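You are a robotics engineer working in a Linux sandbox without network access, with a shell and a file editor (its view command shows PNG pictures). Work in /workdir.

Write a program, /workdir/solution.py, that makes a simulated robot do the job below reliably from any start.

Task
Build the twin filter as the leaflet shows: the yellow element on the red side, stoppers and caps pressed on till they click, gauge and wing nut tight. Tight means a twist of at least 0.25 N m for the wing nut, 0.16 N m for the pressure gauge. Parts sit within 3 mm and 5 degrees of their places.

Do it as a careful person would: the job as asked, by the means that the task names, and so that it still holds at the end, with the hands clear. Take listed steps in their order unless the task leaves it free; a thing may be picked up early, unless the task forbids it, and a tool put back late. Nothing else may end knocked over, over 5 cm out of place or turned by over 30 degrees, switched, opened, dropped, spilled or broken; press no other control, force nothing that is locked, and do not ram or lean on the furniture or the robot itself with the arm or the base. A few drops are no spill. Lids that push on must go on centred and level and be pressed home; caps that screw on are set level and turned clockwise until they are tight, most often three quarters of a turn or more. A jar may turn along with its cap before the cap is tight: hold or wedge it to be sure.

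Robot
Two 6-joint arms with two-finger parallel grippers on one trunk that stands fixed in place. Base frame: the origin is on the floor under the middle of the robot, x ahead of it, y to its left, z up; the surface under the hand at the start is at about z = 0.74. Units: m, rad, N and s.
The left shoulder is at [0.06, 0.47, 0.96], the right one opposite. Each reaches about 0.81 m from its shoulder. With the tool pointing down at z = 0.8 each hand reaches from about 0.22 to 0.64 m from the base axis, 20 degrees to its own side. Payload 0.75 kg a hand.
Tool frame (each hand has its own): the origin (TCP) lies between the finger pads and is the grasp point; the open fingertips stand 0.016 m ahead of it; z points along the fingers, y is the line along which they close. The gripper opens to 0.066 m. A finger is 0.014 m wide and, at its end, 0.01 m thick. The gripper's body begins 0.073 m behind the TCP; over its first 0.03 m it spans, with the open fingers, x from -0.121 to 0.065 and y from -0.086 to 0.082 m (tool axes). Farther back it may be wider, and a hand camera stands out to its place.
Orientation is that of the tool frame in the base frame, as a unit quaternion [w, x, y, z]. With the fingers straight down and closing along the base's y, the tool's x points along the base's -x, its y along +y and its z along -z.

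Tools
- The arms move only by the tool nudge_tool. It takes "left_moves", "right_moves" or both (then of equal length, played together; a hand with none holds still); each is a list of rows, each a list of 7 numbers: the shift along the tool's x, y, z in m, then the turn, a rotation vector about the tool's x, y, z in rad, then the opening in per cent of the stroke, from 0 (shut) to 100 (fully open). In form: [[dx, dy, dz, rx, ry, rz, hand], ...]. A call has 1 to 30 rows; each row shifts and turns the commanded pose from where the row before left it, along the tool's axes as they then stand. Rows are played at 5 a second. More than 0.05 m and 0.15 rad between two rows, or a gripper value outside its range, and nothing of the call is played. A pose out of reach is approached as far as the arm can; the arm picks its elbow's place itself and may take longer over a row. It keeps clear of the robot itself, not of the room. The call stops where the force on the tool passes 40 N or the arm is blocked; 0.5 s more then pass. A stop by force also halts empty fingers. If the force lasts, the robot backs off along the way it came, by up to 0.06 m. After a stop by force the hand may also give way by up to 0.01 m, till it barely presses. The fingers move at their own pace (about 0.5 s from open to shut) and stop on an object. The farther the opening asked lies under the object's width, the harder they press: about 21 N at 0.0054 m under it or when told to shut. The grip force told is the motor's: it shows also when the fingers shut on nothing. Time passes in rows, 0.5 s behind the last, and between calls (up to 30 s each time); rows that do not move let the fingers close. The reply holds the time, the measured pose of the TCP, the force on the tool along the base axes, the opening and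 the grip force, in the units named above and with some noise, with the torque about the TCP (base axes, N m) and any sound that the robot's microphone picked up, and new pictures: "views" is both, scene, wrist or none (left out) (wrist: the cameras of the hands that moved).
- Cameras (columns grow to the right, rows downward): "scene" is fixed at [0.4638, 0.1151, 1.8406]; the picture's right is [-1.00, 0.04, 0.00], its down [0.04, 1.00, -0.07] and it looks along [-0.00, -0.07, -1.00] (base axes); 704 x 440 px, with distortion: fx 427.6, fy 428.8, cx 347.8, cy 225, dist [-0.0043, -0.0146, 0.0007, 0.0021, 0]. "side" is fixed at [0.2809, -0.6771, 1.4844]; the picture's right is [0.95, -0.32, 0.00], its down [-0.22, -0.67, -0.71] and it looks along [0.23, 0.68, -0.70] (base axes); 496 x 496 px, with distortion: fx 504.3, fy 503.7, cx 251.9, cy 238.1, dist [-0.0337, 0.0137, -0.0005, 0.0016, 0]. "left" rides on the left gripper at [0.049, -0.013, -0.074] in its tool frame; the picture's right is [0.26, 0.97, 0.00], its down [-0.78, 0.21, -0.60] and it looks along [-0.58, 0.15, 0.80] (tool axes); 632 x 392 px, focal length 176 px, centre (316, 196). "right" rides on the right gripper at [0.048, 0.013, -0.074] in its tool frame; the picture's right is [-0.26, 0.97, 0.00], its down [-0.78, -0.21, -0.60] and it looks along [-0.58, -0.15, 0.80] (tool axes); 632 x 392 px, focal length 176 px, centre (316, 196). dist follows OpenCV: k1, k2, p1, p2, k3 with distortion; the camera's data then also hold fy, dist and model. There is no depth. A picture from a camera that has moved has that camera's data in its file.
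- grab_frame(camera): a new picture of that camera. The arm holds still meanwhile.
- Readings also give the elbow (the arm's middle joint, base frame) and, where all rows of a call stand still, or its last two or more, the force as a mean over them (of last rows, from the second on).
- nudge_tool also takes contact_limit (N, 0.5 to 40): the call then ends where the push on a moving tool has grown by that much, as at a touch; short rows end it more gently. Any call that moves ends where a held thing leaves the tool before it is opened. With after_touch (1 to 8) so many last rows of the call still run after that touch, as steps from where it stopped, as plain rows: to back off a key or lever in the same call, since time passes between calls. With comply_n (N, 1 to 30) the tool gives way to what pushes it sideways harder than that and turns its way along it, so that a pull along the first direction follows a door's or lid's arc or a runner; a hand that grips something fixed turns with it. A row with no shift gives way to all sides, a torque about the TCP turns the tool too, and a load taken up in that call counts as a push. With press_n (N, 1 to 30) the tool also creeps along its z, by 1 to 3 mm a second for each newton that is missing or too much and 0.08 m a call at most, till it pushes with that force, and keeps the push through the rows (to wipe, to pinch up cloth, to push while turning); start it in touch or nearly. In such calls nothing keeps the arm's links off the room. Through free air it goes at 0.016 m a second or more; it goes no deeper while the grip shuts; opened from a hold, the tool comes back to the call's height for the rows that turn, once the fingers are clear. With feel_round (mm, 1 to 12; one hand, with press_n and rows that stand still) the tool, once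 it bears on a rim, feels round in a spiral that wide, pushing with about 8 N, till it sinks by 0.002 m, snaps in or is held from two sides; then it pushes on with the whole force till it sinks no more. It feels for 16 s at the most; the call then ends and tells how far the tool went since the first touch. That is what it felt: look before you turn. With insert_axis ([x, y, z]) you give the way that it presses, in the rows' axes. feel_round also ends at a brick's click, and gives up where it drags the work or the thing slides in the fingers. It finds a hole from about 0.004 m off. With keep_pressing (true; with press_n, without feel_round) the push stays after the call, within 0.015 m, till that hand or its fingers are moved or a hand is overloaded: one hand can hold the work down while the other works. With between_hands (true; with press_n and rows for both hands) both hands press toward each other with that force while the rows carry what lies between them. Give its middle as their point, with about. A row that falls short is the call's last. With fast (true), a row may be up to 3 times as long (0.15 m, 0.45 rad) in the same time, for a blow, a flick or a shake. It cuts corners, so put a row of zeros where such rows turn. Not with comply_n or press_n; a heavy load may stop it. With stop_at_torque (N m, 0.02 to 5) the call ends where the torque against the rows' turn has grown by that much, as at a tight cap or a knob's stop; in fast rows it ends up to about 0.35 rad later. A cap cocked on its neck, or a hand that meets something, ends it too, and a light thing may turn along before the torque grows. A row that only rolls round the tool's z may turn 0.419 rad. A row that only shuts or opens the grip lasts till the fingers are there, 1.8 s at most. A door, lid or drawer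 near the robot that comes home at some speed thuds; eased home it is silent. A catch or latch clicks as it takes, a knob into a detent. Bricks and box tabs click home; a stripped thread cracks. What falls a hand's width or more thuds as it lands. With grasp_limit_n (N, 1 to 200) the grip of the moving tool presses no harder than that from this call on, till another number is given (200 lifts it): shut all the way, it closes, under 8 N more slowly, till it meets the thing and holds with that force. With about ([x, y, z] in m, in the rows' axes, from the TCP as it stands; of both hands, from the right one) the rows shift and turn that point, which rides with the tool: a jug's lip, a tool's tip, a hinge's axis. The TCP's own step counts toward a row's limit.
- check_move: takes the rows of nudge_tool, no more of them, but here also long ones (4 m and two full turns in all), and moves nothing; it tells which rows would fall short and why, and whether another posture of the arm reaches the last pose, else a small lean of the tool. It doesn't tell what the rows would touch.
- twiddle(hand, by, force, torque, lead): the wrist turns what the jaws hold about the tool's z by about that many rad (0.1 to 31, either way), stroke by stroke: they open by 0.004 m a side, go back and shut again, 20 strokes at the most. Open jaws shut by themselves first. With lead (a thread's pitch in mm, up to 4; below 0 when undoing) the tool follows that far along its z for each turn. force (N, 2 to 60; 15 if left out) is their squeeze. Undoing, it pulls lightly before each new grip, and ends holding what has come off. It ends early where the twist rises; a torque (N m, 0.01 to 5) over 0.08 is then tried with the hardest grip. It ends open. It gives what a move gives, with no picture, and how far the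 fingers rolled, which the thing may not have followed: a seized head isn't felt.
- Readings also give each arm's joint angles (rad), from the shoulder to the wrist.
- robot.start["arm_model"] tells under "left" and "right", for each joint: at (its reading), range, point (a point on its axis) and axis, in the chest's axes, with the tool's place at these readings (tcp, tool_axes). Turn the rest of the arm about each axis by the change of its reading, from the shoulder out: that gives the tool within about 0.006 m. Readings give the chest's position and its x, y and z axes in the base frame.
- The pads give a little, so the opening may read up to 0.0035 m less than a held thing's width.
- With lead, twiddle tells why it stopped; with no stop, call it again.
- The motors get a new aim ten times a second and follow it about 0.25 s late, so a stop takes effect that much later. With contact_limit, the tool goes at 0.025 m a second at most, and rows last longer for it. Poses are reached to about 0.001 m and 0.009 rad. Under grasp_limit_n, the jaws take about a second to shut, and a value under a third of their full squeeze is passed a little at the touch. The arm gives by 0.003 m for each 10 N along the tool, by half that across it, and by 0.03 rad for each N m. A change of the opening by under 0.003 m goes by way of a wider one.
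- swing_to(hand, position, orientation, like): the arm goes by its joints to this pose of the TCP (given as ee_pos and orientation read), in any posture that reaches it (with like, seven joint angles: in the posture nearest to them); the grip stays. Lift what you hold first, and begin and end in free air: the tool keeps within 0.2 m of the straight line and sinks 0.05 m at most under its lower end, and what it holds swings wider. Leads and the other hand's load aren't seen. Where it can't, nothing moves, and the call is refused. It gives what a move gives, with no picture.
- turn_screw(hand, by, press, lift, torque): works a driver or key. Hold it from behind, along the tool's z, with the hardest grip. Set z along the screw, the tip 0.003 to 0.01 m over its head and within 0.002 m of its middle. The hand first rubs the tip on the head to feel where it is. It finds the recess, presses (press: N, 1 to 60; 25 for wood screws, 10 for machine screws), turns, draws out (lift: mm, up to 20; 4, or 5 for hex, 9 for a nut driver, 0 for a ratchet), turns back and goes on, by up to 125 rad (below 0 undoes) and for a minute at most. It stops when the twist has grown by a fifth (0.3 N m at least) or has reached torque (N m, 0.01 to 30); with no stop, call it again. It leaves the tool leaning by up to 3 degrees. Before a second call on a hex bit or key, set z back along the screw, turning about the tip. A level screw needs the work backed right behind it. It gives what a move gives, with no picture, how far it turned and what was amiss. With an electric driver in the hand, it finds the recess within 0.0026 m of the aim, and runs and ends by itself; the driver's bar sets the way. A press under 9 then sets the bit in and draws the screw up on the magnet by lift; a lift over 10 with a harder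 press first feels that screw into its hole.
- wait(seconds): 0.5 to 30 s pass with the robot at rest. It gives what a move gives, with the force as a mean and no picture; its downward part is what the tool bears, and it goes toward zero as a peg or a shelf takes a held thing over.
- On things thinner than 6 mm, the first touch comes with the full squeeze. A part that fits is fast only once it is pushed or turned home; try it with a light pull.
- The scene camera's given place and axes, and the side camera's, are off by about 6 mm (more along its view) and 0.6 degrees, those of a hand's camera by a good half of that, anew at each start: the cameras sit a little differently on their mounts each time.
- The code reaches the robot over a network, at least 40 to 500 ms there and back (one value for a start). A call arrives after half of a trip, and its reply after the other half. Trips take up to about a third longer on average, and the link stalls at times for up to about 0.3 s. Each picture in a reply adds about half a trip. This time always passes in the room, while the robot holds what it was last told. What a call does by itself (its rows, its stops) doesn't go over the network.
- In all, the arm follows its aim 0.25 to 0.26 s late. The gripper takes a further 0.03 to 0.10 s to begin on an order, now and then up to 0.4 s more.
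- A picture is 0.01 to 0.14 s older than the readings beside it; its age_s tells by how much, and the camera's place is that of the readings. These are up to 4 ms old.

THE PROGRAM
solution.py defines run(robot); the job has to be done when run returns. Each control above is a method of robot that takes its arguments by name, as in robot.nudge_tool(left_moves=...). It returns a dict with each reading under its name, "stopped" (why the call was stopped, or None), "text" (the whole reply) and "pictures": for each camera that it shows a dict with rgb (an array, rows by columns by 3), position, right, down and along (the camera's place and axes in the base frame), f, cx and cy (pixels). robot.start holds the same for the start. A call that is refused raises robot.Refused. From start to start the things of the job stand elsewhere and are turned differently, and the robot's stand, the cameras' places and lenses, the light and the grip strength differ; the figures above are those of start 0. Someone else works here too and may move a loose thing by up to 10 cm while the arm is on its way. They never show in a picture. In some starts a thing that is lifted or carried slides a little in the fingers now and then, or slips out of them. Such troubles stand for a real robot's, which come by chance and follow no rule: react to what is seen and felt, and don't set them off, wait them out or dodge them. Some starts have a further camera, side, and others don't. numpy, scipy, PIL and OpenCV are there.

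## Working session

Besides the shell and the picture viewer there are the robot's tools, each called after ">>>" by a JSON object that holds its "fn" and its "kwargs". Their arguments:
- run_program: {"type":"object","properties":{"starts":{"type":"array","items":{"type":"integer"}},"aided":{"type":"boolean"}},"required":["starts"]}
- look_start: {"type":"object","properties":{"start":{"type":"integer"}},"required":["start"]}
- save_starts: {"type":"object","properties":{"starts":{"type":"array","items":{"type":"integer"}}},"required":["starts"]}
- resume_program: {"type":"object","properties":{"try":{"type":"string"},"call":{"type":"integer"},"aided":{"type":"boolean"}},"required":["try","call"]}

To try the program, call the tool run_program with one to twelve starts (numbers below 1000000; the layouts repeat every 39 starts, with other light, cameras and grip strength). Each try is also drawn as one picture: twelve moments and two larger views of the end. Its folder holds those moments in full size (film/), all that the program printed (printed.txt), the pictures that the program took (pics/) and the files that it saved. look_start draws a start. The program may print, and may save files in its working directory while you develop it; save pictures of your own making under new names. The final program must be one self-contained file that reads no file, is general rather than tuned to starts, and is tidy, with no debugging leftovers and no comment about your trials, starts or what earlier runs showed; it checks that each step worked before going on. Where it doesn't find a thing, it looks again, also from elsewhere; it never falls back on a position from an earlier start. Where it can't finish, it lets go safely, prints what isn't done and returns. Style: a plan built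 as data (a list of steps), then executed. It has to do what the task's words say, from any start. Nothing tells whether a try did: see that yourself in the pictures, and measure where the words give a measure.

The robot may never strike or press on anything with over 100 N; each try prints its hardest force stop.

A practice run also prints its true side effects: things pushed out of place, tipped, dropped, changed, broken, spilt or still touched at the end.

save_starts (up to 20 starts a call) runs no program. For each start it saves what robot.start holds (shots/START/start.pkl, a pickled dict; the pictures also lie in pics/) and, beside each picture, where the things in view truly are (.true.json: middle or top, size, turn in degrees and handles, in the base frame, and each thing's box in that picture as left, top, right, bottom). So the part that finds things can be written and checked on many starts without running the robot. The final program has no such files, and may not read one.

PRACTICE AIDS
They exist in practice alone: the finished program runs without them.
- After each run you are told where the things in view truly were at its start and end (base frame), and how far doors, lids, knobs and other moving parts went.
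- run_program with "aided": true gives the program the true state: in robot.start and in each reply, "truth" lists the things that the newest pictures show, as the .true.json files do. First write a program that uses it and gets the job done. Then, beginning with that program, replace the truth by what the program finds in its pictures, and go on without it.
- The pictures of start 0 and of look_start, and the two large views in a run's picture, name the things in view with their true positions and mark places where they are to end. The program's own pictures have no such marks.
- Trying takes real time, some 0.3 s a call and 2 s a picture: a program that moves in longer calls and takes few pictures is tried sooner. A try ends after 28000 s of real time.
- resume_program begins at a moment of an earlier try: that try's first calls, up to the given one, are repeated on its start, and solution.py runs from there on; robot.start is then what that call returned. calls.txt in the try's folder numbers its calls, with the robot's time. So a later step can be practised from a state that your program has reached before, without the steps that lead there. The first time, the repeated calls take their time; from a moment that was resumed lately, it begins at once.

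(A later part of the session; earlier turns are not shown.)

```bash
cd /workdir; grep -v "cal score" runs/009_start26/log.txt | cut -c1-260
```

```text
[44 152s] base vs truth [-0.92  1.24  0.    0.    0.    0.09]
[44 152s] STEP screw in the pressure gauge right 1.6
[44 152s]   grasp 0 lean 20 az 20 cost 1.6
[47 162s]   sight 0.73 157 [ 0.46  2.03 -0.01 -0.   -0.06 -0.  ] sd [0.26 0.25 0.37]
[47 162s]   grasp 0 lean 20 az 20 cost 1.6
[49 164s]   sight 0.76 147 [ 0.15 -0.33 -0.93 -0.12  0.17 -0.  ] sd [0.24 0.23 0.25]
[49 164s]   grasp 0 lean 20 az 20 cost 1.6
[55 170s]   at grasp miss 1.1 [ 0.72 -1.98  1.69  0.07  0.12 -0.16] [ 1.13  1.96  2.83  0.29 -0.39  0.05]
[57 173s]   gripped 38.2 force 33.3
[59 176s]   held 0.80 121 [-2.22 -0.27 -0.05 -0.12 -0.21 -0.05] sd [0.26 0.25 0.2 ] op 38.2
[61 182s]   held 0.78 122 [-0.15 -0.09 -0.06  0.07 -0.29 -0.03] sd [0.25 0.27 0.2 ] op 38.5
[61 182s]   base 0.59 359 [-0.4   0.53  0.67 -0.04  0.08 -0.23] sd [0.1  0.09 0.14]
[66 188s]   held 0.78 121 [ 0.17  0.01  0.1  -0.04  0.32  0.01] sd [0.25 0.27 0.21] op 38.3
[66 188s]   base 0.57 356 [ 0.2  -0.81 -0.33 -0.11  0.09 -0.13] sd [0.1  0.09 0.14]
[66 188s]     hover at [-0.9 -0.8 15.3  0.2] lag [-0.  2. -1. -1.  0. -3.] w [ 1.  2. -1.] [-0.33  0.18  0.04] op 38.3 true [-0.3 -0.9 16.2] tilt 0 yaw 123.0 base [0.331, 0.036] -102.0
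[71 193s]   held 0.80 121 [-0.01 -0.01  0.03 -0.   -0.01 -0.  ] sd [0.25 0.27 0.2 ] op 38.3
[71 193s]   base 0.57 354 [ 0.07  0.33  0.35 -0.05  0.1   0.06] sd [0.1  0.09 0.14]
[71 193s]     hover at [-1.1 -0.4 13.1  0.2] lag [-1. -0.  3. -2.  1.  2.] w [-1. -3. -0.] [ 0.54 -0.3  -0.03] op 38.3 true [-0.3 -0.9 14.2] tilt 0 yaw 123.0 base [0.331, 0.036] -102.0
[72 194s]     to 10 at [-0.3  0.5  9.9  0.2] lag [-1. -2.  4.  6. -3. -4.] w [-3. -7.  0.] [ 1.4  -0.44  0.14] op 38.3 true [-0.5  0.1 11.2] tilt 0 yaw 123.0 base [0.331, 0.036] -102.0
[73 195s]     to 7 at [-0.5  0.5  6.9  0.2] lag [-1. -2.  4.  6. -2. -4.] w [-3. -6.  0.] [ 1.24 -0.38  0.12] op 38.3 true [-0.5  0.1  7.2] tilt 0 yaw 123.0 base [0.331, 0.036] -102.0
[74 196s]     to 4 at [-1.3  0.6  5.6  0.2] lag [-1.  0.  5.  6. -2. -7.] w [-3. -7. -1.] [ 1.44 -0.43  0.18] op 38.3 true [-0.5  0.1  6.2] tilt 0 yaw 123.0 base [0.331, 0.036] -102.0
[75 197s]     to 1 at [-1.2  0.9  5.2  0.3] lag [-1.  5.  5.  6. -6. -2.] w [-1. -2. -3.] [ 0.92 -0.28  0.09] op 38.3 true [-0.5  0.1  6.2] tilt 0 yaw 123.0 base [0.331, 0.036] -102.0
[75 197s]   stroke 0 110 deg
[76 198s]     turn 0 behind -0.3 tq 0.09 at [0.4 0.2 4.9 0.2] lag [-1.  8.  7.  6.  4. -8.] w [-1. -3. -4.] [ 0.77 -0.13  0.18] op 38.3 true [-0.5  0.1  6.2] tilt 0 yaw 123.0 base [0.33, 0.035] -102.0
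[77 200s]     turn 20 behind 0.3 tq 0.05 at [ 1.  -0.1  5.1  0.1] lag [ 1. 11.  1.  6.  8. 10.] w [ 3.  8. -5.] [-1.57  0.35 -0.45] op 38.3 true [0.4 0.3 6.2] tilt 0 yaw 103.0 base [0.33, 0.035] -102.0
[78 201s]     turn 40 behind -0.3 tq 0.04 at [ 0.6 -0.   5.6  0.5] lag [ 4. 11.  5.  7.  3.  5.] w [ 0.  3. -5.] [-0.41 -0.17 -0.22] op 38.3 true [0.4 0.3 5.2] tilt 0 yaw 83.0 base [0.33, 0.035] -102.0
[79 203s]     turn 60 behind -1.0 tq 0.09 at [1.6 0.3 4.4 0.8] lag [ 6.  9.  5.  8. -2. -4.] w [-0.  0. -4.] [ 0.07 -0.26  0.06] op 38.3 true [0.4 0.3 5.2] tilt 0 yaw 62.0 base [0.33, 0.035] -102.0
[80 204s]     turn 80 behind -0.7 tq 0.16 at [ 2.  -0.1  4.2  1.1] lag [ 7.  7.  8.  8. -9.  3.] w [-3. -9. -5.] [ 1.9  -0.92  0.71] op 38.3 true [0.4 0.3 5.2] tilt 0 yaw 42.0 base [0.33, 0.035] -102.0
[81 206s]     turn 100 behind -0.2 tq 0.11 at [1.6 0.1 4.4 1. ] lag [  7.  20. -17.  10.  10.   2.] w [26. 82. -2.] [-15.75   5.04  -5.55] op 38.3 true [0.4 0.3 5.2] tilt 0 yaw 23.0 base [0.33, 0.035] -102.0
[88 219s]   stroke 1 110 deg
[89 220s]     turn 0 behind 0.0 tq -0.01 at [-0.1  0.4  4.8  0.3] lag [-1.  7.  9.  8.  5. -4.] w [-2. -5. -4.] [ 1.14 -0.31  0.13] op 38.5 true [0.4 0.3 5.2] tilt 0 yaw 22.0 base [0.33, 0.036] -102.0
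[90 222s]     turn 20 behind 0.8 tq 0.07 at [1.6 0.6 3.7 0.6] lag [ 3.  6.  8.  1. -1. 25.] w [-3. -6. -4.] [ 1.31 -0.99 -0.19] op 38.5 true [0.4 0.3 5.2] tilt 0 yaw 3.0 base [0.329, 0.035] -102.0
[91 223s]     turn 40 behind 0.4 tq 0.09 at [ 1.6 -0.5  4.1  0.5] lag [ 2.  9.  4.  8.  1. 15.] w [ 0.  2. -4.] [-0.31 -0.22 -0.31] op 38.5 true [0.4 0.3 5.2] tilt 0 yaw -17.0 base [0.329, 0.035] -102.0
[92 225s]     turn 60 behind 0.3 tq 0.11 at [2.  0.1 3.8 1. ] lag [ 7. 10.  3.  4.  1. 22.] w [ 1.  5. -5.] [-0.96 -0.24 -0.59] op 38.5 true [0.4 0.3 5.2] tilt 0 yaw -37.0 base [0.329, 0.035] -102.0
[93 226s]     turn 80 behind -0.0 tq 0.15 at [ 2.4 -0.8  4.2  1.3] lag [ 7. 10.  4.  5. -7. 17.] w [-0.  2. -5.] [-0.19 -0.41 -0.2 ] op 38.5 true [0.4 0.3 5.2] tilt 0 yaw -57.0 base [0.329, 0.035] -102.0
[94 228s]     turn 100 behind 0.1 tq 0.18 at [ 3.3 -0.2  3.9  1.3] lag [ 8. 14. -7.  8. -4. 15.] w [13. 42. -3.] [-7.78  2.26 -2.84] op 38.5 true [0.4 0.3 5.2] tilt 0 yaw -77.0 base [0.329, 0.035] -102.0
[100 240s]   stroke 2 110 deg
[101 241s]     turn 0 behind 0.4 tq -0.03 at [-0.3  1.1  4.3  0.2] lag [ 2.  8.  4. -1. 13. 11.] w [ 1.  2. -3.] [-0.72  0.11 -0.2 ] op 38.2 true [-0.2  0.3  5.2] tilt 0 yaw -76.0 base [0.331, 0.037] -101.0
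[102 243s]     turn 20 behind 1.0 tq 0.05 at [0.5 0.6 4.9 0.3] lag [ 4.  9.  7. -5.  5. 32.] w [-2. -1. -5.] [ 0.2  -0.82 -0.52] op 38.2 true [-0.2  0.3  5.2] tilt 0 yaw -96.0 base [0.331, 0.036] -101.0
[103 244s]     turn 40 behind 0.7 tq 0.07 at [0.7 0.7 4.2 0.4] lag [ 5.  9.  4.  6.  6. 24.] w [-0.  2. -4.] [-0.46 -0.36 -0.48] op 38.2 true [-0.2  0.3  5.2] tilt 0 yaw -116.0 base [0.331, 0.036] -101.0
[104 246s]     turn 60 behind 0.6 tq 0.08 at [ 0.7 -0.4  3.8  0.7] lag [ 5.  9.  4.  8.  4. 21.] w [-0.  2. -4.] [-0.49 -0.3  -0.42] op 38.2 true [-0.2  0.3  5.2] tilt 0 yaw -136.0 base [0.331, 0.036] -101.0
[105 247s]     turn 80 behind 0.5 tq 0.12 at [ 0.2 -0.2  4.4  0.9] lag [ 6. 13. -1. 11.  8. 18.] w [ 5. 18. -4.] [-3.56  0.69 -1.49] op 38.2 true [-0.2  0.3  5.2] tilt 0 yaw -156.0 base [0.331, 0.036] -101.0
[106 249s]     turn 100 behind 0.3 tq -0.08 at [ 0.3 -0.5  4.5  1. ] lag [ 5.  9.  7. 11. -4. 15.] w [-3. -7. -5.] [ 1.27 -0.76  0.37] op 38.2 true [-0.2  0.3  4.2] tilt 0 yaw -177.0 base [0.331, 0.036] -101.0
[111 260s]   stroke 3 115 deg
[112 261s]     turn 0 behind 1.1 tq 0.01 at [1.  0.5 3.9 0.2] lag [ 2.  9.  4. -7.  6. 26.] w [-0.  2. -4.] [-0.47 -0.32 -0.46] op 38.3 true [-0.2  0.3  5.2] tilt 0 yaw -175.0 base [0.331, 0.037] -101.0
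[113 263s]     turn 20 behind 1.1 tq 0.03 at [0.8 0.5 4.2 0.2] lag [ 3. 10.  4.  0.  7. 29.] w [ 0.  4. -4.] [-0.7  -0.31 -0.58] op 38.3 true [-0.2  0.3  4.2] tilt 0 yaw 165.0 base [0.331, 0.037] -101.0
[114 264s]     turn 40 behind 1.4 tq 0.06 at [1.1 0.6 4.1 0.4] lag [ 6. 13. -2.  3. 13. 37.] w [ 4. 14. -5.] [-2.92  0.26 -1.32] op 38.3 true [-0.2  0.3  4.2] tilt 0 yaw 145.0 base [0.331, 0.037] -101.0
[115 266s]     turn 60 behind 0.6 tq 0.10 at [ 0.6 -0.5  4.1  0.6] lag [ 4. 11.  2.  9.  5. 20.] w [ 1.  7. -5.] [-1.37 -0.01 -0.72] op 38.3 true [-0.2  0.3  4.2] tilt 0 yaw 125.0 base [0.331, 0.037] -101.0
[116 267s]     turn 80 behind 0.7 tq 0.16 at [-0.1 -0.5  4.   1. ] lag [ 6. 14. -3. 10. 11. 21.] w [ 6. 23. -4.] [-4.64  0.99 -1.92] op 38.3 true [-0.2  0.3  4.2] tilt 0 yaw 105.0 base [0.331, 0.037] -101.0
[117 269s]     turn 100 behind 0.4 tq 0.08 at [ 0.  -0.6  3.5  1.1] lag [ 6.  5. 12. 10. -5. 18.] w [ -9. -25.  -5.] [ 4.84 -1.97  1.61] op 38.3 true [-0.2  0.3  4.2] tilt 0 yaw 85.0 base [0.331, 0.037] -101.0
[122 280s]   stroke 4 115 deg
[123 281s]     turn 0 behind 0.1 tq -0.04 at [0.1 0.5 4.9 0.1] lag [ 1.  8.  2. -0. 14.  2.] w [ 2.  4. -3.] [-1.06  0.44 -0.03] op 38.7 true [-0.  -0.7  4.2] tilt 0 yaw 85.0 base [0.332, 0.037] -101.0
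[124 283s]     turn 20 behind 1.1 tq 0.07 at [-0.1 -0.1  5.8  0.1] lag [ 2. 10.  2.  2. 14. 24.] w [ 2.  7. -4.] [-1.64  0.16 -0.65] op 38.7 true [-0.  -0.7  4.2] tilt 0 yaw 66.0 base [0.332, 0.037] -101.0
[125 284s]     turn 40 behind 0.7 tq 0.10 at [0.4 0.1 5.1 0.3] lag [ 3.  7.  5.  9.  6. 21.] w [-1. -1. -4.] [ 0.07 -0.41 -0.27] op 38.7 true [-0.  -0.7  4.2] tilt 0 yaw 46.0 base [0.332, 0.037] -101.0
[126 286s]     turn 60 behind 0.8 tq 0.09 at [-0.  -0.7  5.2  0.6] lag [ 3.  9.  4. 10.  7. 22.] w [-0.  2. -4.] [-0.55 -0.26 -0.46] op 38.7 true [-0.  -0.7  4.2] tilt 0 yaw 26.0 base [0.332, 0.037] -101.0
[127 287s]     turn 80 behind 0.8 tq 0.16 at [-0.3 -0.7  5.4  0.7] lag [ 4. 11.  0. 14.  9. 20.] w [ 3. 13. -4.] [-2.77  0.5  -1.23] op 38.7 true [-0.  -0.7  4.2] tilt 0 yaw 6.0 base [0.332, 0.037] -101.0
[128 289s]     turn 100 behind 0.8 tq 0.14 at [-1.  -1.3  5.1  0.7] lag [ 2. 12. -2. 16.  9. 15.] w [ 8. 25. -3.] [-5.04  1.43 -1.96] op 38.7 true [-0.  -0.7  4.2] tilt 0 yaw -14.0 base [0.332, 0.037] -101.0
[133 300s]   stroke 5 115 deg
[134 301s]     turn 0 behind 0.4 tq -0.07 at [-0.6  0.6  7.2  0.2] lag [ 1.  8.  7. -2.  9.  9.] w [-1. -1. -4.] [ 0.14 -0.24 -0.17] op 38.3 true [-0.2  0.3  4.2] tilt 0 yaw -13.0 base [0.331, 0.038] -101.0
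[135 303s]     turn 20 behind 1.0 tq 0.05 at [-0.  -0.1  6.4  0.2] lag [ 1.  7.  5.  4.  9. 22.] w [-1.  0. -3.] [-0.23 -0.29 -0.38] op 38.3 true [-0.2  0.3  4.2] tilt 0 yaw -33.0 base [0.331, 0.038] -101.0
[136 304s]     turn 40 behind 1.5 tq 0.11 at [-0.1  0.6  7.   0.2] lag [ 4.  9.  4.  7. 10. 36.] w [-0.  3. -4.] [-0.74 -0.38 -0.71] op 38.3 true [-0.2  0.3  4.2] tilt 0 yaw -52.0 base [0.331, 0.038] -101.0
[137 306s]     turn 60 behind 1.5 tq 0.09 at [-0.3 -0.4  6.4  0.7] lag [ 5. 10.  2.  7. 12. 37.] w [ 1.  8. -4.] [-1.71 -0.11 -1.03] op 38.3 true [-0.2  0.3  4.2] tilt 0 yaw -72.0 base [0.331, 0.038] -101.0
[138 307s]     turn 80 behind 1.5 tq 0.17 at [-0.1 -0.4  6.   0.6] lag [ 4. 14. -8. 17. 17. 29.] w [ 9. 33. -3.] [-6.72  1.72 -2.83] op 38.3 true [-0.2  0.3  4.2] tilt 0 yaw -92.0 base [0.331, 0.038] -101.0
[139 309s]     turn 100 behind 0.6 tq 0.14 at [-0.3 -0.7  5.5  0.9] lag [ 4. 10. -1. 13.  7. 17.] w [ 6. 20. -3.] [-3.92  1.03 -1.56] op 38.3 true [-0.2  0.3  3.2] tilt 0 yaw -113.0 base [0.331, 0.038] -101.0
[146 322s]   stroke 6 115 deg
[147 323s]     turn 0 behind 0.0 tq 0.05 at [-0.4  0.4  8.4  0.1] lag [ 1.  7.  7. -1.  9.  1.] w [-1. -2. -4.] [ 0.33 -0.2  -0.03] op 38.5 true [-0.2  0.3  3.2] tilt 0 yaw -113.0 base [0.331, 0.038] -101.0
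[148 324s]     turn 20 behind -0.0 tq 0.04 at [0.7 0.3 7.8 0.5] lag [ 2.  5. 11.  0. -2.  8.] w [ -5. -10.  -4.] [ 2.22 -1.14  0.16] op 38.5 true [-0.2  0.3  3.2] tilt 0 yaw -133.0 base [0.331, 0.037] -101.0
[149 326s]     turn 40 behind 0.5 tq 0.11 at [0.5 0.2 8.  0.3] lag [ 4. 12. -2.  8. 15. 16.] w [ 4. 15. -4.] [-3.11  0.68 -1.08] op 38.7 true [-0.2  0.3  3.2] tilt 0 yaw -152.0 base [0.331, 0.037] -101.0
[150 328s]     turn 60 behind -0.4 tq 0.13 at [ 0.1 -0.4  8.   0.6] lag [ 3.  8.  6. 12.  2.  1.] w [-1. -2. -4.] [ 0.37 -0.32  0.11] op 38.7 true [-0.2  0.3  3.2] tilt 0 yaw -173.0 base [0.331, 0.037] -101.0
[151 329s]     turn 80 behind -0.6 tq 0.13 at [ 0.5 -0.8  7.8  1.1] lag [ 6. 11.  1.  8.  3. -0.] w [ 3. 11. -4.] [-2.17  0.38 -0.78] op 38.7 true [-0.2  0.3  3.2] tilt 0 yaw 167.0 base [0.331, 0.037] -101.0
[152 331s]     turn 100 behind -0.4 tq 0.18 at [-0.3 -1.3  8.   0.8] lag [ 2. 15. -8. 15.  9. -7.] w [14. 46. -2.] [-8.94  2.83 -3.17] op 38.7 true [-0.2  0.3  3.2] tilt 0 yaw 147.0 base [0.331, 0.037] -101.0
[159 344s]   stroke 7 115 deg
[160 345s]     turn 0 behind 0.9 tq -0.01 at [-0.9  0.7  8.4  0.4] lag [-0.  6. 11.  2.  6. 15.] w [-4. -8. -3.] [ 1.5  -0.86 -0.25] op 38.2 true [-0.  -0.7  3.2] tilt 0 yaw 148.0 base [0.332, 0.039] -101.0
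[161 346s]     turn 20 behind 1.4 tq 0.06 at [-0.9  0.2  8.4  0.2] lag [ 2.  8.  5.  1. 14. 31.] w [-0.  2. -3.] [-0.73 -0.3  -0.62] op 38.2 true [-0.  -0.7  3.2] tilt 0 yaw 128.0 base [0.332, 0.039] -101.0
[162 348s]     turn 40 behind 0.6 tq 0.05 at [-1.  -0.2  7.7  0.2] lag [ 2.  5. 11.  8.  5. 17.] w [ -4. -10.  -3.] [ 1.93 -1.    0.27] op 38.2 true [-0.  -0.7  3.2] tilt 0 yaw 107.0 base [0.332, 0.039] -101.0
[163 350s]     turn 60 behind 1.2 tq 0.12 at [-1.1 -1.6  7.4  0.6] lag [ 2. 10.  0. 11. 16. 25.] w [ 3. 11. -3.] [-2.51  0.36 -1.15] op 38.2 true [-0.  -0.7  3.2] tilt 0 yaw 88.0 base [0.332, 0.039] -101.0
[164 351s]     turn 80 behind 0.3 tq 0.13 at [-1.5 -0.9  7.5  1.1] lag [ 5.  6. 11.  7.  4. 16.] w [ -5. -14.  -4.] [ 2.44 -1.21  0.76] op 38.2 true [-0.  -0.7  3.2] tilt 0 yaw 67.0 base [0.332, 0.039] -101.0
[165 353s]     turn 100 behind 0.6 tq 0.12 at [-2.4 -1.   8.8  1.3] lag [ 5. 15. -3.  9. 15. 14.] w [10. 34. -3.] [-6.98  1.91 -2.61] op 38.2 true [-0.  -0.7  3.2] tilt 0 yaw 47.0 base [0.332, 0.039] -101.0
[167 356s]     released at [-3.  -1.9  7.4  1.5] lag [-0. -2.  0. -4.  4.  4.] w [-1. -2.  1.] [ 0.32 -0.13  0.08] op 48.2 true [-0.  -0.7  3.2] tilt 0 yaw 48.0 base [0.332, 0.039] -101.0
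[169 359s]   DONE screw in the pressure gauge true [-0.  -0.7  3.2] tilt 0 yaw 48.0 base [0.332, 0.039] -101.0
```

```bash
cd /workdir; grep -v "cal score" runs/009_start25/log.txt | cut -c1-260; grep -v "cal score" runs/009_start33/log.txt | cut -c1-260
```

```text
[43 141s] base vs truth [ 3.24 -0.67  0.    0.    0.   -0.37]
[43 141s] STEP press the red cap on the red port right 2.3
[43 141s]   grasp 0 lean 30 az 21 cost 2.3
[45 148s]   sight 0.80 88 [-0.84  0.33  0.22  0.45 -0.12 -0.  ] sd [0.13 0.34 0.48]
[45 148s]   grasp 0 lean 30 az 21 cost 2.3
[47 150s]   sight 0.80 88 [ 0.17  0.83  0.3   0.39 -0.15 -0.  ] sd [0.12 0.36 0.32]
[47 150s]   grasp 0 lean 30 az 21 cost 2.3
[50 153s]   at grasp miss 0.9 [-1.17  0.95  1.6  -0.09  0.17  0.25] [-0.3   0.62 -0.25  0.18 -0.28 -0.07]
[52 155s]   gripped 22.9 force 32.8
[54 158s]   held 0.70 66 [ 1.16 -0.38 -0.25 -0.42  3.39  0.29] sd [0.15 0.45 0.28] op 22.9
[56 166s]   held 0.68 66 [ 0.17  0.18 -0.24  0.14  0.43 -0.08] sd [0.38 0.29 0.27] op 22.9
[56 166s]   base 0.55 366 [ 0.34  1.21 -0.21  0.01  0.06  0.08] sd [0.15 0.08 0.14]
[61 170s]   held 0.69 66 [-0.3  -0.09  0.44 -0.02 -0.21  0.  ] sd [0.4  0.3  0.26] op 22.9
[61 170s]   base 0.54 309 [ 0.9  -0.05  0.48  0.06  0.04 -0.25] sd [0.15 0.09 0.13]
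[61 170s]     hover at [ 1.2  1.3 15.6  0.2] lag [ 1. -2. -1.  6. -0. -8.] w [ 0. -0.  1.] [-0.04  0.22  0.18] op 22.9 true [ 2.   1.  14.8] tilt 3 yaw 89.0 base [0.37, 0.05] -90.0
[66 175s]   held 0.68 65 [ 0.1   0.16 -0.21 -0.13  0.04  0.09] sd [0.41 0.3  0.26] op 22.9
[66 175s]   base 0.55 320 [ 0.28 -0.18  0.5   0.07 -0.01  0.03] sd [0.15 0.09 0.14]
[66 175s]     hover at [-1.6  0.4 20.   0.3] lag [-0. -1.  5.  3.  1.  2.] w [ -4. -10.  -0.] [ 1.66 -0.6   0.51] op 22.9 true [-1.   0.  19.8] tilt 3 yaw 89.0 base [0.37, 0.05] -90.0
[67 176s]     to 15 at [-0.7 -0.1 16.1  0.1] lag [-1. -1.  6. -1. -5.  3.] w [ -5. -13.  -0.] [ 2.3  -0.85  0.69] op 22.9 true [-1.   0.  15.8] tilt 3 yaw 89.0 base [0.37, 0.05] -90.0
[68 176s]     to 12 at [-0.8  1.3 13.1  0.3] lag [ 1. -0.  2.  5.  3. -3.] w [-1. -4.  0.] [ 0.47 -0.09  0.23] op 22.8 true [ 0.   1.  13.8] tilt 3 yaw 87.0 base [0.37, 0.05] -90.0
[69 177s]     to 9 at [-0.7  1.5 12.2  0.4] lag [ 1.  3.  4.  4. -2. -9.] w [-1. -3. -1.] [ 0.72 -0.18  0.39] op 22.8 true [ 0.   1.  12.8] tilt 2 yaw 86.0 base [0.37, 0.05] -90.0
[70 178s]     to 6 at [-1.2  0.2 10.5  0.3] lag [ 0.  7.  1. -3. -0.  3.] w [ 2.  6. -3.] [-0.74  0.03 -0.39] op 22.8 true [-1.   1.  11.8] tilt 0 yaw 86.0 base [0.37, 0.05] -90.0
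[71 179s]     F 5 at [ 0.9 -1.6  8.5  0.9] lag [ 1. 13.  4.  6. 13.  1.] w [ 3.  9. -5.] [-1.51  0.24 -0.62] op 22.8 true [ 1.  -1.   8.8] tilt 6 yaw 84.0 base [0.37, 0.05] -90.0
[72 180s]     F 10 at [ 2.9 -3.3  4.3  1.9] lag [ 2. 27.  7. 17. 20. -8.] w [  6.  18. -11.] [-2.9   0.68 -0.94] op 22.7 true [ 2.  -2.   5.8] tilt 16 yaw 82.0 base [0.37, 0.05] -90.0
[73 180s]     F 15 at [ 2.  -3.6  3.7  2.7] lag [ 4. 43. 23. 26. 21. -6.] w [  2.   6. -18.] [-0.44 -0.57 -0.38] op 22.7 true [ 1.  -1.   3.8] tilt 17 yaw 79.0 base [0.37, 0.05] -90.0
[74 181s]     F 20 at [ 3.5 -4.9  3.   4.2] lag [ 9. 60. 29. 26. 27.  7.] w [  4.  16. -26.] [-1.69 -0.75 -1.15] op 22.7 true [ 1.  -1.   3.8] tilt 16 yaw 77.0 base [0.369, 0.049] -90.0
[75 182s]     F 25 at [ 4.8 -6.1  2.2  5.8] lag [14. 73. 43. 34. 21.  4.] w [ -0.   3. -33.] [ 0.9  -1.96 -0.4 ] op 22.8 true [ 1.3 -0.6  2.8] tilt 15 yaw 73.0 base [0.368, 0.048] -89.0
[76 183s]     F 30 at [ 7.1 -9.8 -2.6  8. ] lag [21. 90. 39. 40. 31. 16.] w [ 10.  34. -39.] [-4.57 -0.49 -2.27] op 23.0 true [ 1.3 -1.6  2.8] tilt 14 yaw 68.0 base [0.368, 0.047] -89.0
[78 185s]     released at [ 6.9 -9.6 -2.7  8. ] lag [ 0. -2.  4.  0. -3.  2.] w [ -4. -11.   1.] [ 2.07 -0.72  0.6 ] op 32.6 true [0.4 0.4 1.8] tilt 0 yaw 76.0 base [0.367, 0.047] -89.0
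[80 187s]   DONE press the red cap on the red port true [0.4 0.4 1.8] tilt 0 yaw 76.0 base [0.367, 0.047] -89.0
[80 187s] STEP press the blue cap on the blue port right 2.4
[80 187s]   grasp 0 lean 30 az 12 cost 2.4
[82 193s]   sight 0.79 89 [ 0.   -0.39 -0.32  0.07 -0.39  0.  ] sd [0.35 0.13 0.47]
[82 193s]   grasp 0 lean 30 az 12 cost 2.6
[84 195s]   sight 0.77 89 [ 1.07 -0.37  0.65  0.13 -0.31  0.  ] sd [0.35 0.13 0.34]
[84 195s]   grasp 0 lean 30 az 12 cost 2.4
[87 198s]   at grasp miss 0.9 [ 1.25  0.76  2.73  0.17 -0.19 -0.12] [ 1.23  0.93 -0.01  0.25 -0.22 -0.1 ]
[89 200s]   gripped 22.3 force 33.2
[91 202s]   held 0.67 67 [ 1.15 -0.42 -0.54  0.04  3.86 -0.03] sd [0.43 0.16 0.29] op 22.3
[93 208s]   held 0.70 66 [-0.35 -0.01  1.04  1.48 -2.24 -0.89] sd [0.28 0.38 0.26] op 22.6
[93 208s]   base 0.54 409 [-4.2  -3.86 -0.95 -0.07  0.01  1.11] sd [0.1  0.13 0.15]
[98 213s]   held 0.72 66 [-0.21 -0.16  0.47  0.62 -0.32 -0.38] sd [0.28 0.36 0.27] op 22.6
[98 213s]   base 0.52 319 [-0.52  0.82 -0.53 -0.04 -0.07  0.07] sd [0.11 0.13 0.19]
[98 213s]     hover at [ 0.6 -0.7 18.1  0.7] lag [-1.  3. -3.  1.  0. -1.] w [ 4.  4. -1.] [-0.65  0.87  0.67] op 22.6 true [ 1.4  0.5 17.8] tilt 2 yaw -45.0 base [0.367, 0.047] -89.0
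[103 217s]   held 0.71 65 [-0.1  -0.07  0.14  0.32 -0.26 -0.2 ] sd [0.28 0.37 0.28] op 22.6
[103 217s]   base 0.51 321 [ 0.4   0.1  -0.62 -0.02 -0.11 -0.  ] sd [0.11 0.13 0.18]
[103 217s]     hover at [-0.8  1.6 18.8  0.6] lag [ 2. -2.  6.  1. -2.  0.] w [-8. -8.  1.] [ 1.29 -1.41 -1.16] op 22.6 true [ 0.4  2.6 18.8] tilt 2 yaw -45.0 base [0.367, 0.047] -89.0
[104 218s]     to 15 at [ 0.4  0.5 14.5  0.2] lag [ 3. -3.  3. -3. -4.  6.] w [-5. -4.  1.] [ 0.65 -1.07 -0.81] op 22.6 true [ 1.4  1.5 13.8] tilt 3 yaw -45.0 base [0.367, 0.047] -89.0
[105 219s]     to 12 at [ 0.5  0.4 11.7  0.4] lag [ 2. -4.  5.  1. -7. -4.] w [-8. -8.  1.] [ 1.42 -1.67 -1.26] op 22.6 true [ 0.4  1.6 11.8] tilt 3 yaw -45.0 base [0.367, 0.047] -89.0
[106 220s]     to 9 at [-0.  -0.   9.   0.4] lag [ 2. -5.  7. -2. -9. -0.] w [-10. -10.   1.] [ 1.74 -2.18 -1.68] op 22.6 true [0.4 0.6 8.8] tilt 3 yaw -45.0 base [0.367, 0.047] -89.0
[107 220s]     to 6 at [-0.8 -0.7  5.4  0.4] lag [-0. -5.  7. -3. -6. -2.] w [-10. -10.   2.] [ 1.66 -2.08 -1.58] op 22.6 true [0.4 0.6 4.8] tilt 3 yaw -45.0 base [0.367, 0.047] -89.0
[108 221s]     to 3 at [-0.6 -0.7  3.8  0.4] lag [-0. -3.  7. -2. -9. -4.] w [-9. -9.  1.] [ 1.64 -1.86 -1.45] op 22.6 true [0.4 0.6 3.8] tilt 3 yaw -45.0 base [0.367, 0.047] -89.0
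[109 222s]     to 0 at [-0.5 -0.6  1.6  0.3] lag [ -0.  -1.   7.  -0. -10.  -4.] w [-8. -8. -0.] [ 1.51 -1.6  -1.29] op 22.6 true [0.4 0.6 1.8] tilt 3 yaw -45.0 base [0.367, 0.047] -89.0
[110 223s]     to -3 at [-0.8 -0.5  1.2  0.2] lag [ -0.   6.   3.  -1. -10.  -6.] w [-1. -1. -4.] [ 0.55 -0.19 -0.26] op 22.6 true [0.4 0.6 1.8] tilt 3 yaw -45.0 base [0.367, 0.047] -89.0
[111 223s] TEXT ['heard: snap']
[111 223s]     F 5 at [-0.4 -0.2  1.3  1.2] lag [ -8.  13.   6. -27.  -0.   9.] w [ 2.  1. -6.] [-0.14  0.71  0.23] op 22.6 true [0.4 0.6 0.8] tilt 2 yaw -44.0 base [0.367, 0.047] -89.0
[112 224s]     F 10 at [0.  0.3 0.8 2.3] lag [-15.  25.  11. -50.   1.   4.] w [  5.   3. -13.] [-0.29  1.52  0.62] op 22.6 true [0.4 0.6 0.8] tilt 1 yaw -42.0 base [0.367, 0.047] -89.0
[113 225s]     F 15 at [0.7 0.5 0.6 3.8] lag [-24.  37.  22. -63.  -7.  -0.] w [  1.  -2. -19.] [ 0.94  1.01 -0.09] op 22.6 true [0.4 0.6 0.8] tilt 1 yaw -40.0 base [0.367, 0.047] -89.0
[114 226s]     F 20 at [ 6.8  6.2 -2.1  6.2] lag [-25.  54.  18. -66.   0.  -1.] w [ 15.  13. -27.] [-1.76  4.2   1.75] op 23.0 true [-0.2  1.1  0.8] tilt 1 yaw -36.0 base [0.37, 0.043] -88.0
[115 226s]     F 25 at [10.2 11.1 -2.9  8.1] lag [-28.  71.  25. -75.  -9.   7.] w [ 19.  18. -35.] [-2.46  5.12  1.83] op 23.0 true [0.3 0.6 0.8] tilt 1 yaw -33.0 base [0.372, 0.041] -87.0
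[116 227s] TEXT ['heard: pop', 'stopped in row 1 (right hand): the force on the tool passed its limit at 40 N (the readings are from after the stop); the commanded pose is now the measured one']
[116 227s] TROUBLE the right arm was stopped: stopped in row 1 (right hand): the force on the tool passed its limit at 40 N (the readings are from after the stop); the commanded pose is now the measured one
[45 144s] base vs truth [ 3.08 -2.26  0.    0.    0.   -0.35]
[45 144s] STEP press the red cap on the red port right 1.7
[45 144s]   grasp 0 lean 20 az 17 cost 1.7
[48 153s]   sight 0.81 88 [ 0.63 -0.13  0.42  0.14 -0.33  0.  ] sd [0.28 0.22 0.56]
[48 153s]   grasp 0 lean 20 az 17 cost 1.7
[50 156s]   sight 0.83 88 [ 0.12  0.24 -0.01  0.21 -0.15  0.  ] sd [0.27 0.22 0.39]
[50 156s]   grasp 0 lean 20 az 17 cost 1.7
[56 162s]   at grasp miss 1.0 [-2.49 -1.41 -0.66 -0.56  0.46  0.08] [ 2.   -0.3   1.29  0.33 -0.27  0.13]
[58 164s]   gripped 22.6 force 33.3
[60 166s]   held 0.76 69 [-0.08 -0.32  0.38 -1.41 -0.1   0.45] sd [0.32 0.25 0.34] op 22.6
[62 170s]   held 0.73 69 [ 0.06  0.07  0.25 -0.5   0.24  0.18] sd [0.32 0.27 0.35] op 22.6
[62 170s]   base 0.56 394 [-0.1   0.2  -0.67 -0.02 -0.01  0.  ] sd [0.07 0.11 0.15]
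[67 174s]   held 0.73 70 [ 0.15  0.05 -0.17 -0.04  0.11  0.02] sd [0.32 0.27 0.35] op 22.6
[67 174s]   base 0.54 368 [ 0.46  0.18  0.04 -0.03 -0.06  0.07] sd [0.07 0.1  0.14]
[67 174s]     hover at [-1.1  1.4 17.2  0.3] lag [ 1.  2. -5. -5.  4.  3.] w [ 5.  7. -0.] [-1.42  0.87 -0.17] op 22.6 true [-1.1  1.5 17.8] tilt 2 yaw 156.0 base [0.359, 0.043] 96.0
[72 179s]   held 0.75 70 [-0.27 -0.05  0.25 -0.24 -0.24  0.08] sd [0.32 0.27 0.35] op 22.6
[72 179s]   base 0.53 376 [ 0.19  0.21  0.49 -0.   -0.04 -0.1 ] sd [0.07 0.11 0.14]
[72 179s]     hover at [-1.1 -1.  18.2  0.5] lag [ 2.  3. -3. -3.  3.  5.] w [ 3.  5. -1.] [-0.97  0.51 -0.18] op 22.6 true [-1.3 -0.5 18.8] tilt 3 yaw 156.0 base [0.359, 0.043] 96.0
[73 180s]     to 15 at [-1.1  0.9 14.3  0.1] lag [ 0.  2. -7. -0.  3. -1.] w [ 7.  9. -0.] [-1.7   1.29 -0.11] op 22.6 true [-1.2  0.5 15.8] tilt 3 yaw 156.0 base [0.359, 0.043] 96.0
[74 180s]     to 12 at [ 0.2  1.  11.   0.2] lag [-2. -2.  1.  0. -3. -1.] w [-2. -3.  1.] [ 0.62 -0.39  0.08] op 22.6 true [-0.2  0.4 11.8] tilt 3 yaw 156.0 base [0.359, 0.043] 96.0
[75 181s]     to 9 at [-0.3 -0.   9.1  0.2] lag [ 0. -1.  2. -0. -5.  0.] w [-2. -3. -0.] [ 0.75 -0.58  0.05] op 22.6 true [-0.2  0.4 10.8] tilt 3 yaw 156.0 base [0.359, 0.043] 96.0
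[76 182s]     to 6 at [0.3 0.  6.6 0.1] lag [ 0.  0.  2. -4. -3.  2.] w [-2. -3. -1.] [ 0.57 -0.57 -0.02] op 22.6 true [-0.2  0.4  7.8] tilt 3 yaw 156.0 base [0.359, 0.043] 96.0
[77 183s]     to 3 at [0.3 0.1 3.1 0.2] lag [ 0. -1.  3. -5. -4.  4.] w [-4. -4.  0.] [ 0.86 -0.84 -0.03] op 22.6 true [-0.2  0.4  3.8] tilt 3 yaw 156.0 base [0.359, 0.043] 96.0
[78 184s]     to 0 at [0.4 0.1 1.6 0.2] lag [ 0.  2.  4. -5. -8.  4.] w [-3. -4. -2.] [ 0.96 -0.94 -0.04] op 22.6 true [-0.2  0.4  2.8] tilt 3 yaw 156.0 base [0.359, 0.043] 96.0
[79 184s]     to -3 at [ 1.1 -0.8  2.   0.2] lag [ 0.  7.  5. -4. -9.  4.] w [-1. -1. -5.] [ 0.69 -0.73 -0.05] op 22.6 true [ 0.7 -0.7  1.8] tilt 3 yaw 156.0 base [0.359, 0.043] 96.0
[80 185s]     F 5 at [-0.8  1.3  1.6  0.6] lag [ 0.  9. 11. -0. -3. -2.] w [-4. -5. -6.] [ 1.41 -1.1   0.11] op 22.6 true [-0.1  1.4  2.8] tilt 3 yaw 155.0 base [0.359, 0.042] 96.0
[81 186s]     F 10 at [-1.7  2.   1.4  0.8] lag [ 1. 23. 13.  1.  6. -2.] w [  0.   1. -12.] [ 0.29 -0.35  0.  ] op 22.6 true [-0.4  0.   2.8] tilt 2 yaw 155.0 base [0.359, 0.042] 95.0
[82 187s] TEXT ['heard: snap']
[82 187s]     F 15 at [-1.6  1.8  0.4  0.9] lag [ 2. 31. 22.  3. 16.  2.] w [ -2.  -2. -16.] [ 0.67 -0.78 -0.04] op 22.6 true [-0.4  0.   0.8] tilt 2 yaw 154.0 base [0.358, 0.042] 95.0
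[83 188s]     F 20 at [-1.7  1.9  0.4  0.8] lag [ 1. 43. 28. 12. 22. -5.] w [ -0.  -1. -22.] [ 0.57 -0.5   0.08] op 22.6 true [-0.4  0.   0.8] tilt 1 yaw 153.0 base [0.358, 0.042] 95.0
[84 188s]     F 25 at [-2.6  3.1 -0.1  1.3] lag [ 3. 54. 34.  9. 26.  4.] w [ -0.   1. -28.] [ 0.39 -0.75 -0.13] op 22.3 true [ 0.5 -0.   0.8] tilt 1 yaw 152.0 base [0.358, 0.041] 95.0
[85 189s]     F 30 at [-2.4  3.7  0.2  1.8] lag [ 4. 66. 42.  6. 31.  6.] w [ -1.   0. -34.] [ 0.53 -1.09 -0.19] op 22.3 true [-0.4  1.   0.8] tilt 0 yaw 152.0 base [0.358, 0.041] 95.0
[87 191s]     released at [-1.9  3.3 -0.9  1.9] lag [-1. -6.  8.  3. -6. -8.] w [ -9. -12.   2.] [ 2.49 -1.6   0.34] op 32.6 true [-0.4  1.   0.8] tilt 0 yaw 151.0 base [0.358, 0.041] 95.0
[89 194s]   DONE press the red cap on the red port true [-0.4  1.   0.8] tilt 0 yaw 151.0 base [0.358, 0.041] 95.0
[89 194s] STEP press the blue cap on the blue port left 1.3
[91 202s]   grasp 0 lean 10 az 18 cost 1.3
[94 211s]   sight 0.80 88 [ 0.21 -2.25 -0.12 -0.11 -0.2   0.  ] sd [0.28 0.17 0.61]
[94 211s]   grasp 0 lean 10 az 18 cost 1.3
[96 213s]   sight 0.74 88 [-0.35  0.13 -0.55 -0.07 -0.1   0.  ] sd [0.27 0.16 0.46]
[96 213s]   grasp 0 lean 10 az 18 cost 1.3
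[102 218s]   at grasp miss 0.4 [-0.5  -0.24  1.94 -0.16  0.04 -0.33] [ 1.44  1.69 -0.65  0.19 -0.12  0.22]
[104 221s]   gripped 23.2 force 32.7
[106 223s]   held 0.67 78 [-0.98  0.26  0.68 -0.51 -0.18  0.1 ] sd [0.33 0.19 0.4 ] op 23.2
[108 228s]   held 0.66 77 [-0.2   0.3   0.59 -1.63  1.69  0.31] sd [0.29 0.26 0.41] op 23.2
[108 228s]   base 0.60 313 [-1.92 -3.03 -1.14 -0.06  0.04 -0.96] sd [0.12 0.11 0.25]
[113 232s]   held 0.66 74 [ 0.39 -0.07 -0.42 -0.36  0.52  0.08] sd [0.29 0.27 0.4 ] op 23.2
[113 232s]   base 0.59 305 [ 0.36 -0.27 -0.99 -0.08  0.08 -0.04] sd [0.12 0.11 0.23]
[113 232s]     hover at [ 1.5  0.8 18.5  0.7] lag [-0.  2. -3. -1.  3. -1.] w [ 3. -3. -0.] [ 0.69  0.72 -0.07] op 23.2 true [ 2.3  1.5 18.8] tilt 2 yaw 35.0 base [0.358, 0.041] 95.0
[118 236s]   held 0.70 73 [-0.33  0.15  0.34 -0.49 -0.38  0.1 ] sd [0.29 0.27 0.4 ] op 23.2
[118 236s]   base 0.59 312 [-0.08 -0.22 -0.73 -0.06  0.04 -0.05] sd [0.12 0.11 0.22]
[118 236s]     hover at [-1.2 -1.2 19.   0.8] lag [-1.  3.  1.  4.  3. -2.] w [ 1. -1. -1.] [0.23 0.13 0.02] op 23.2 true [-0.8 -0.2 19.8] tilt 3 yaw 35.0 base [0.358, 0.041] 95.0
[119 238s]     to 15 at [-0.5  0.9 14.4  0.1] lag [ 2. -1.  0.  2. -0. -1.] w [-1.  1.  1.] [-0.13 -0.15  0.03] op 23.2 true [ 0.2  0.7 15.8] tilt 3 yaw 35.0 base [0.358, 0.041] 95.0
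[120 238s]     to 12 at [ 0.3  0.2 11.3  0.2] lag [-0. -2.  1. -0. -2.  1.] w [-2.  2.  1.] [-0.48 -0.52  0.06] op 23.2 true [ 0.2  0.7 11.8] tilt 3 yaw 35.0 base [0.358, 0.041] 95.0
[121 239s]     to 9 at [-0.1 -0.5  8.   0. ] lag [-0. -3.  2. -1.  1.  2.] w [-3.  3.  2.] [-0.48 -0.48  0.04] op 23.2 true [0.2 0.7 8.8] tilt 3 yaw 35.0 base [0.358, 0.041] 95.0
[122 240s]     to 6 at [-0.2 -0.7  5.8  0.1] lag [-0. -2.  3. -2. -1.  2.] w [-4.  3.  1.] [-0.71 -0.69  0.07] op 23.2 true [ 0.1 -0.3  6.8] tilt 3 yaw 35.0 base [0.358, 0.041] 95.0
[123 241s]     to 3 at [-0.3 -1.1  3.2  0.1] lag [-0. -2.  4. -3. -2.  2.] w [-4.  4.  1.] [-0.91 -0.84  0.07] op 23.2 true [ 0.1 -0.3  3.8] tilt 3 yaw 35.0 base [0.358, 0.041] 95.0
[124 242s]     to 0 at [-0.3 -0.9  1.4  0.1] lag [-1.  1.  3. -2. -4.  2.] w [-2.  2. -1.] [-0.61 -0.54  0.04] op 23.2 true [ 0.1 -0.3  2.8] tilt 3 yaw 35.0 base [0.358, 0.041] 95.0
[125 242s]     to -3 at [-0.4 -1.1  1.   0.2] lag [-1.  8.  2. -3. -6.  3.] w [ 1. -1. -5.] [-0.13  0.07 -0.05] op 23.2 true [ 0.1 -0.3  1.8] tilt 3 yaw 35.0 base [0.358, 0.041] 95.0
[126 243s]     F 5 at [-0.4 -1.1  1.   0.2] lag [-1.  8.  7.  6.  8. -0.] w [-1.  1. -4.] [-0.11 -0.11  0.02] op 23.2 true [ 0.1 -0.3  1.8] tilt 3 yaw 35.0 base [0.358, 0.041] 95.0
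[127 244s] TEXT ['heard: snap']
[127 244s]     F 10 at [ 0.3  0.4 -0.5  0.2] lag [ 1. 15. 11. 11. 12. -2.] w [-0.  1. -8.] [-0.01  0.01  0.02] op 23.2 true [ 0.1 -0.3  0.8] tilt 3 yaw 34.0 base [0.357, 0.041] 95.0
[128 245s]     F 15 at [ 0.6  0.  -0.6  0.4] lag [ 1. 28. 17. 13. 14. -1.] w [  1.  -1. -15.] [ 0.05  0.23 -0.03] op 23.2 true [ 0.1 -0.3  0.8] tilt 3 yaw 34.0 base [0.357, 0.041] 95.0
[129 246s]     F 20 at [-0.1 -0.1  0.2  0.6] lag [ 4. 36. 28. 13. 13.  6.] w [ -3.   4. -21.] [-1.21 -0.71 -0.02] op 23.2 true [ 0.1 -0.3  0.8] tilt 2 yaw 33.0 base [0.357, 0.041] 95.0
[130 246s]     F 25 at [ 2.8  1.9 -0.3  1. ] lag [ 4. 49. 22. 17. 21. -1.] w [  8.  -7. -27.] [ 1.09  1.61 -0.22] op 23.2 true [0.2 0.7 0.8] tilt 2 yaw 32.0 base [0.356, 0.043] 95.0
[131 247s]     F 30 at [ 3.6  2.8 -2.4  1.5] lag [ 8. 56. 26. 15. 25.  2.] w [  9.  -7. -31.] [ 1.06  1.88 -0.29] op 23.3 true [1.2 0.6 0.8] tilt 2 yaw 32.0 base [0.356, 0.043] 95.0
[133 250s]     released at [ 4.   2.1 -2.4  1.5] lag [-2. -1.  2.  1. -2. -5.] w [-2.  2.  0.] [-0.34 -0.56  0.13] op 33.0 true [0.2 0.7 0.8] tilt 0 yaw 32.0 base [0.356, 0.043] 95.0
[135 253s]   DONE press the blue cap on the blue port true [0.2 0.7 0.8] tilt 0 yaw 32.0 base [0.356, 0.043] 95.0
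[135 253s] STEP lay a seal ring on the red side left 1.6
[135 253s]   grasp 0 lean 0 az 4 cost 1.6
[137 257s]   sight 0.78 237 [ 1.32  0.3  -0.47  6.03 -9.84  0.06] sd [0.17 0.1  0.52]
[137 257s]   grasp 0 lean -10 az 4 cost 2.1
[139 259s]   sight 0.73 218 [ 0.09  0.25  0.25  1.02 -0.38  0.  ] sd [0.14 0.1  0.32]
[139 259s]   grasp 0 lean -10 az 4 cost 1.9
[142 262s]   at grasp miss 1.5 [-1.29  0.8   0.97  0.05  0.04  0.3 ] [-0.8   0.35 -0.34  0.17 -0.03 -0.06]
[144 264s]   gripped 51.9 force 32.8
[146 267s]   held 0.69 221 [-0.9  -0.18 -0.54  1.67 -1.09  0.33] sd [0.14 0.1  0.3 ] op 51.9
[146 267s] TROUBLE no placing
```

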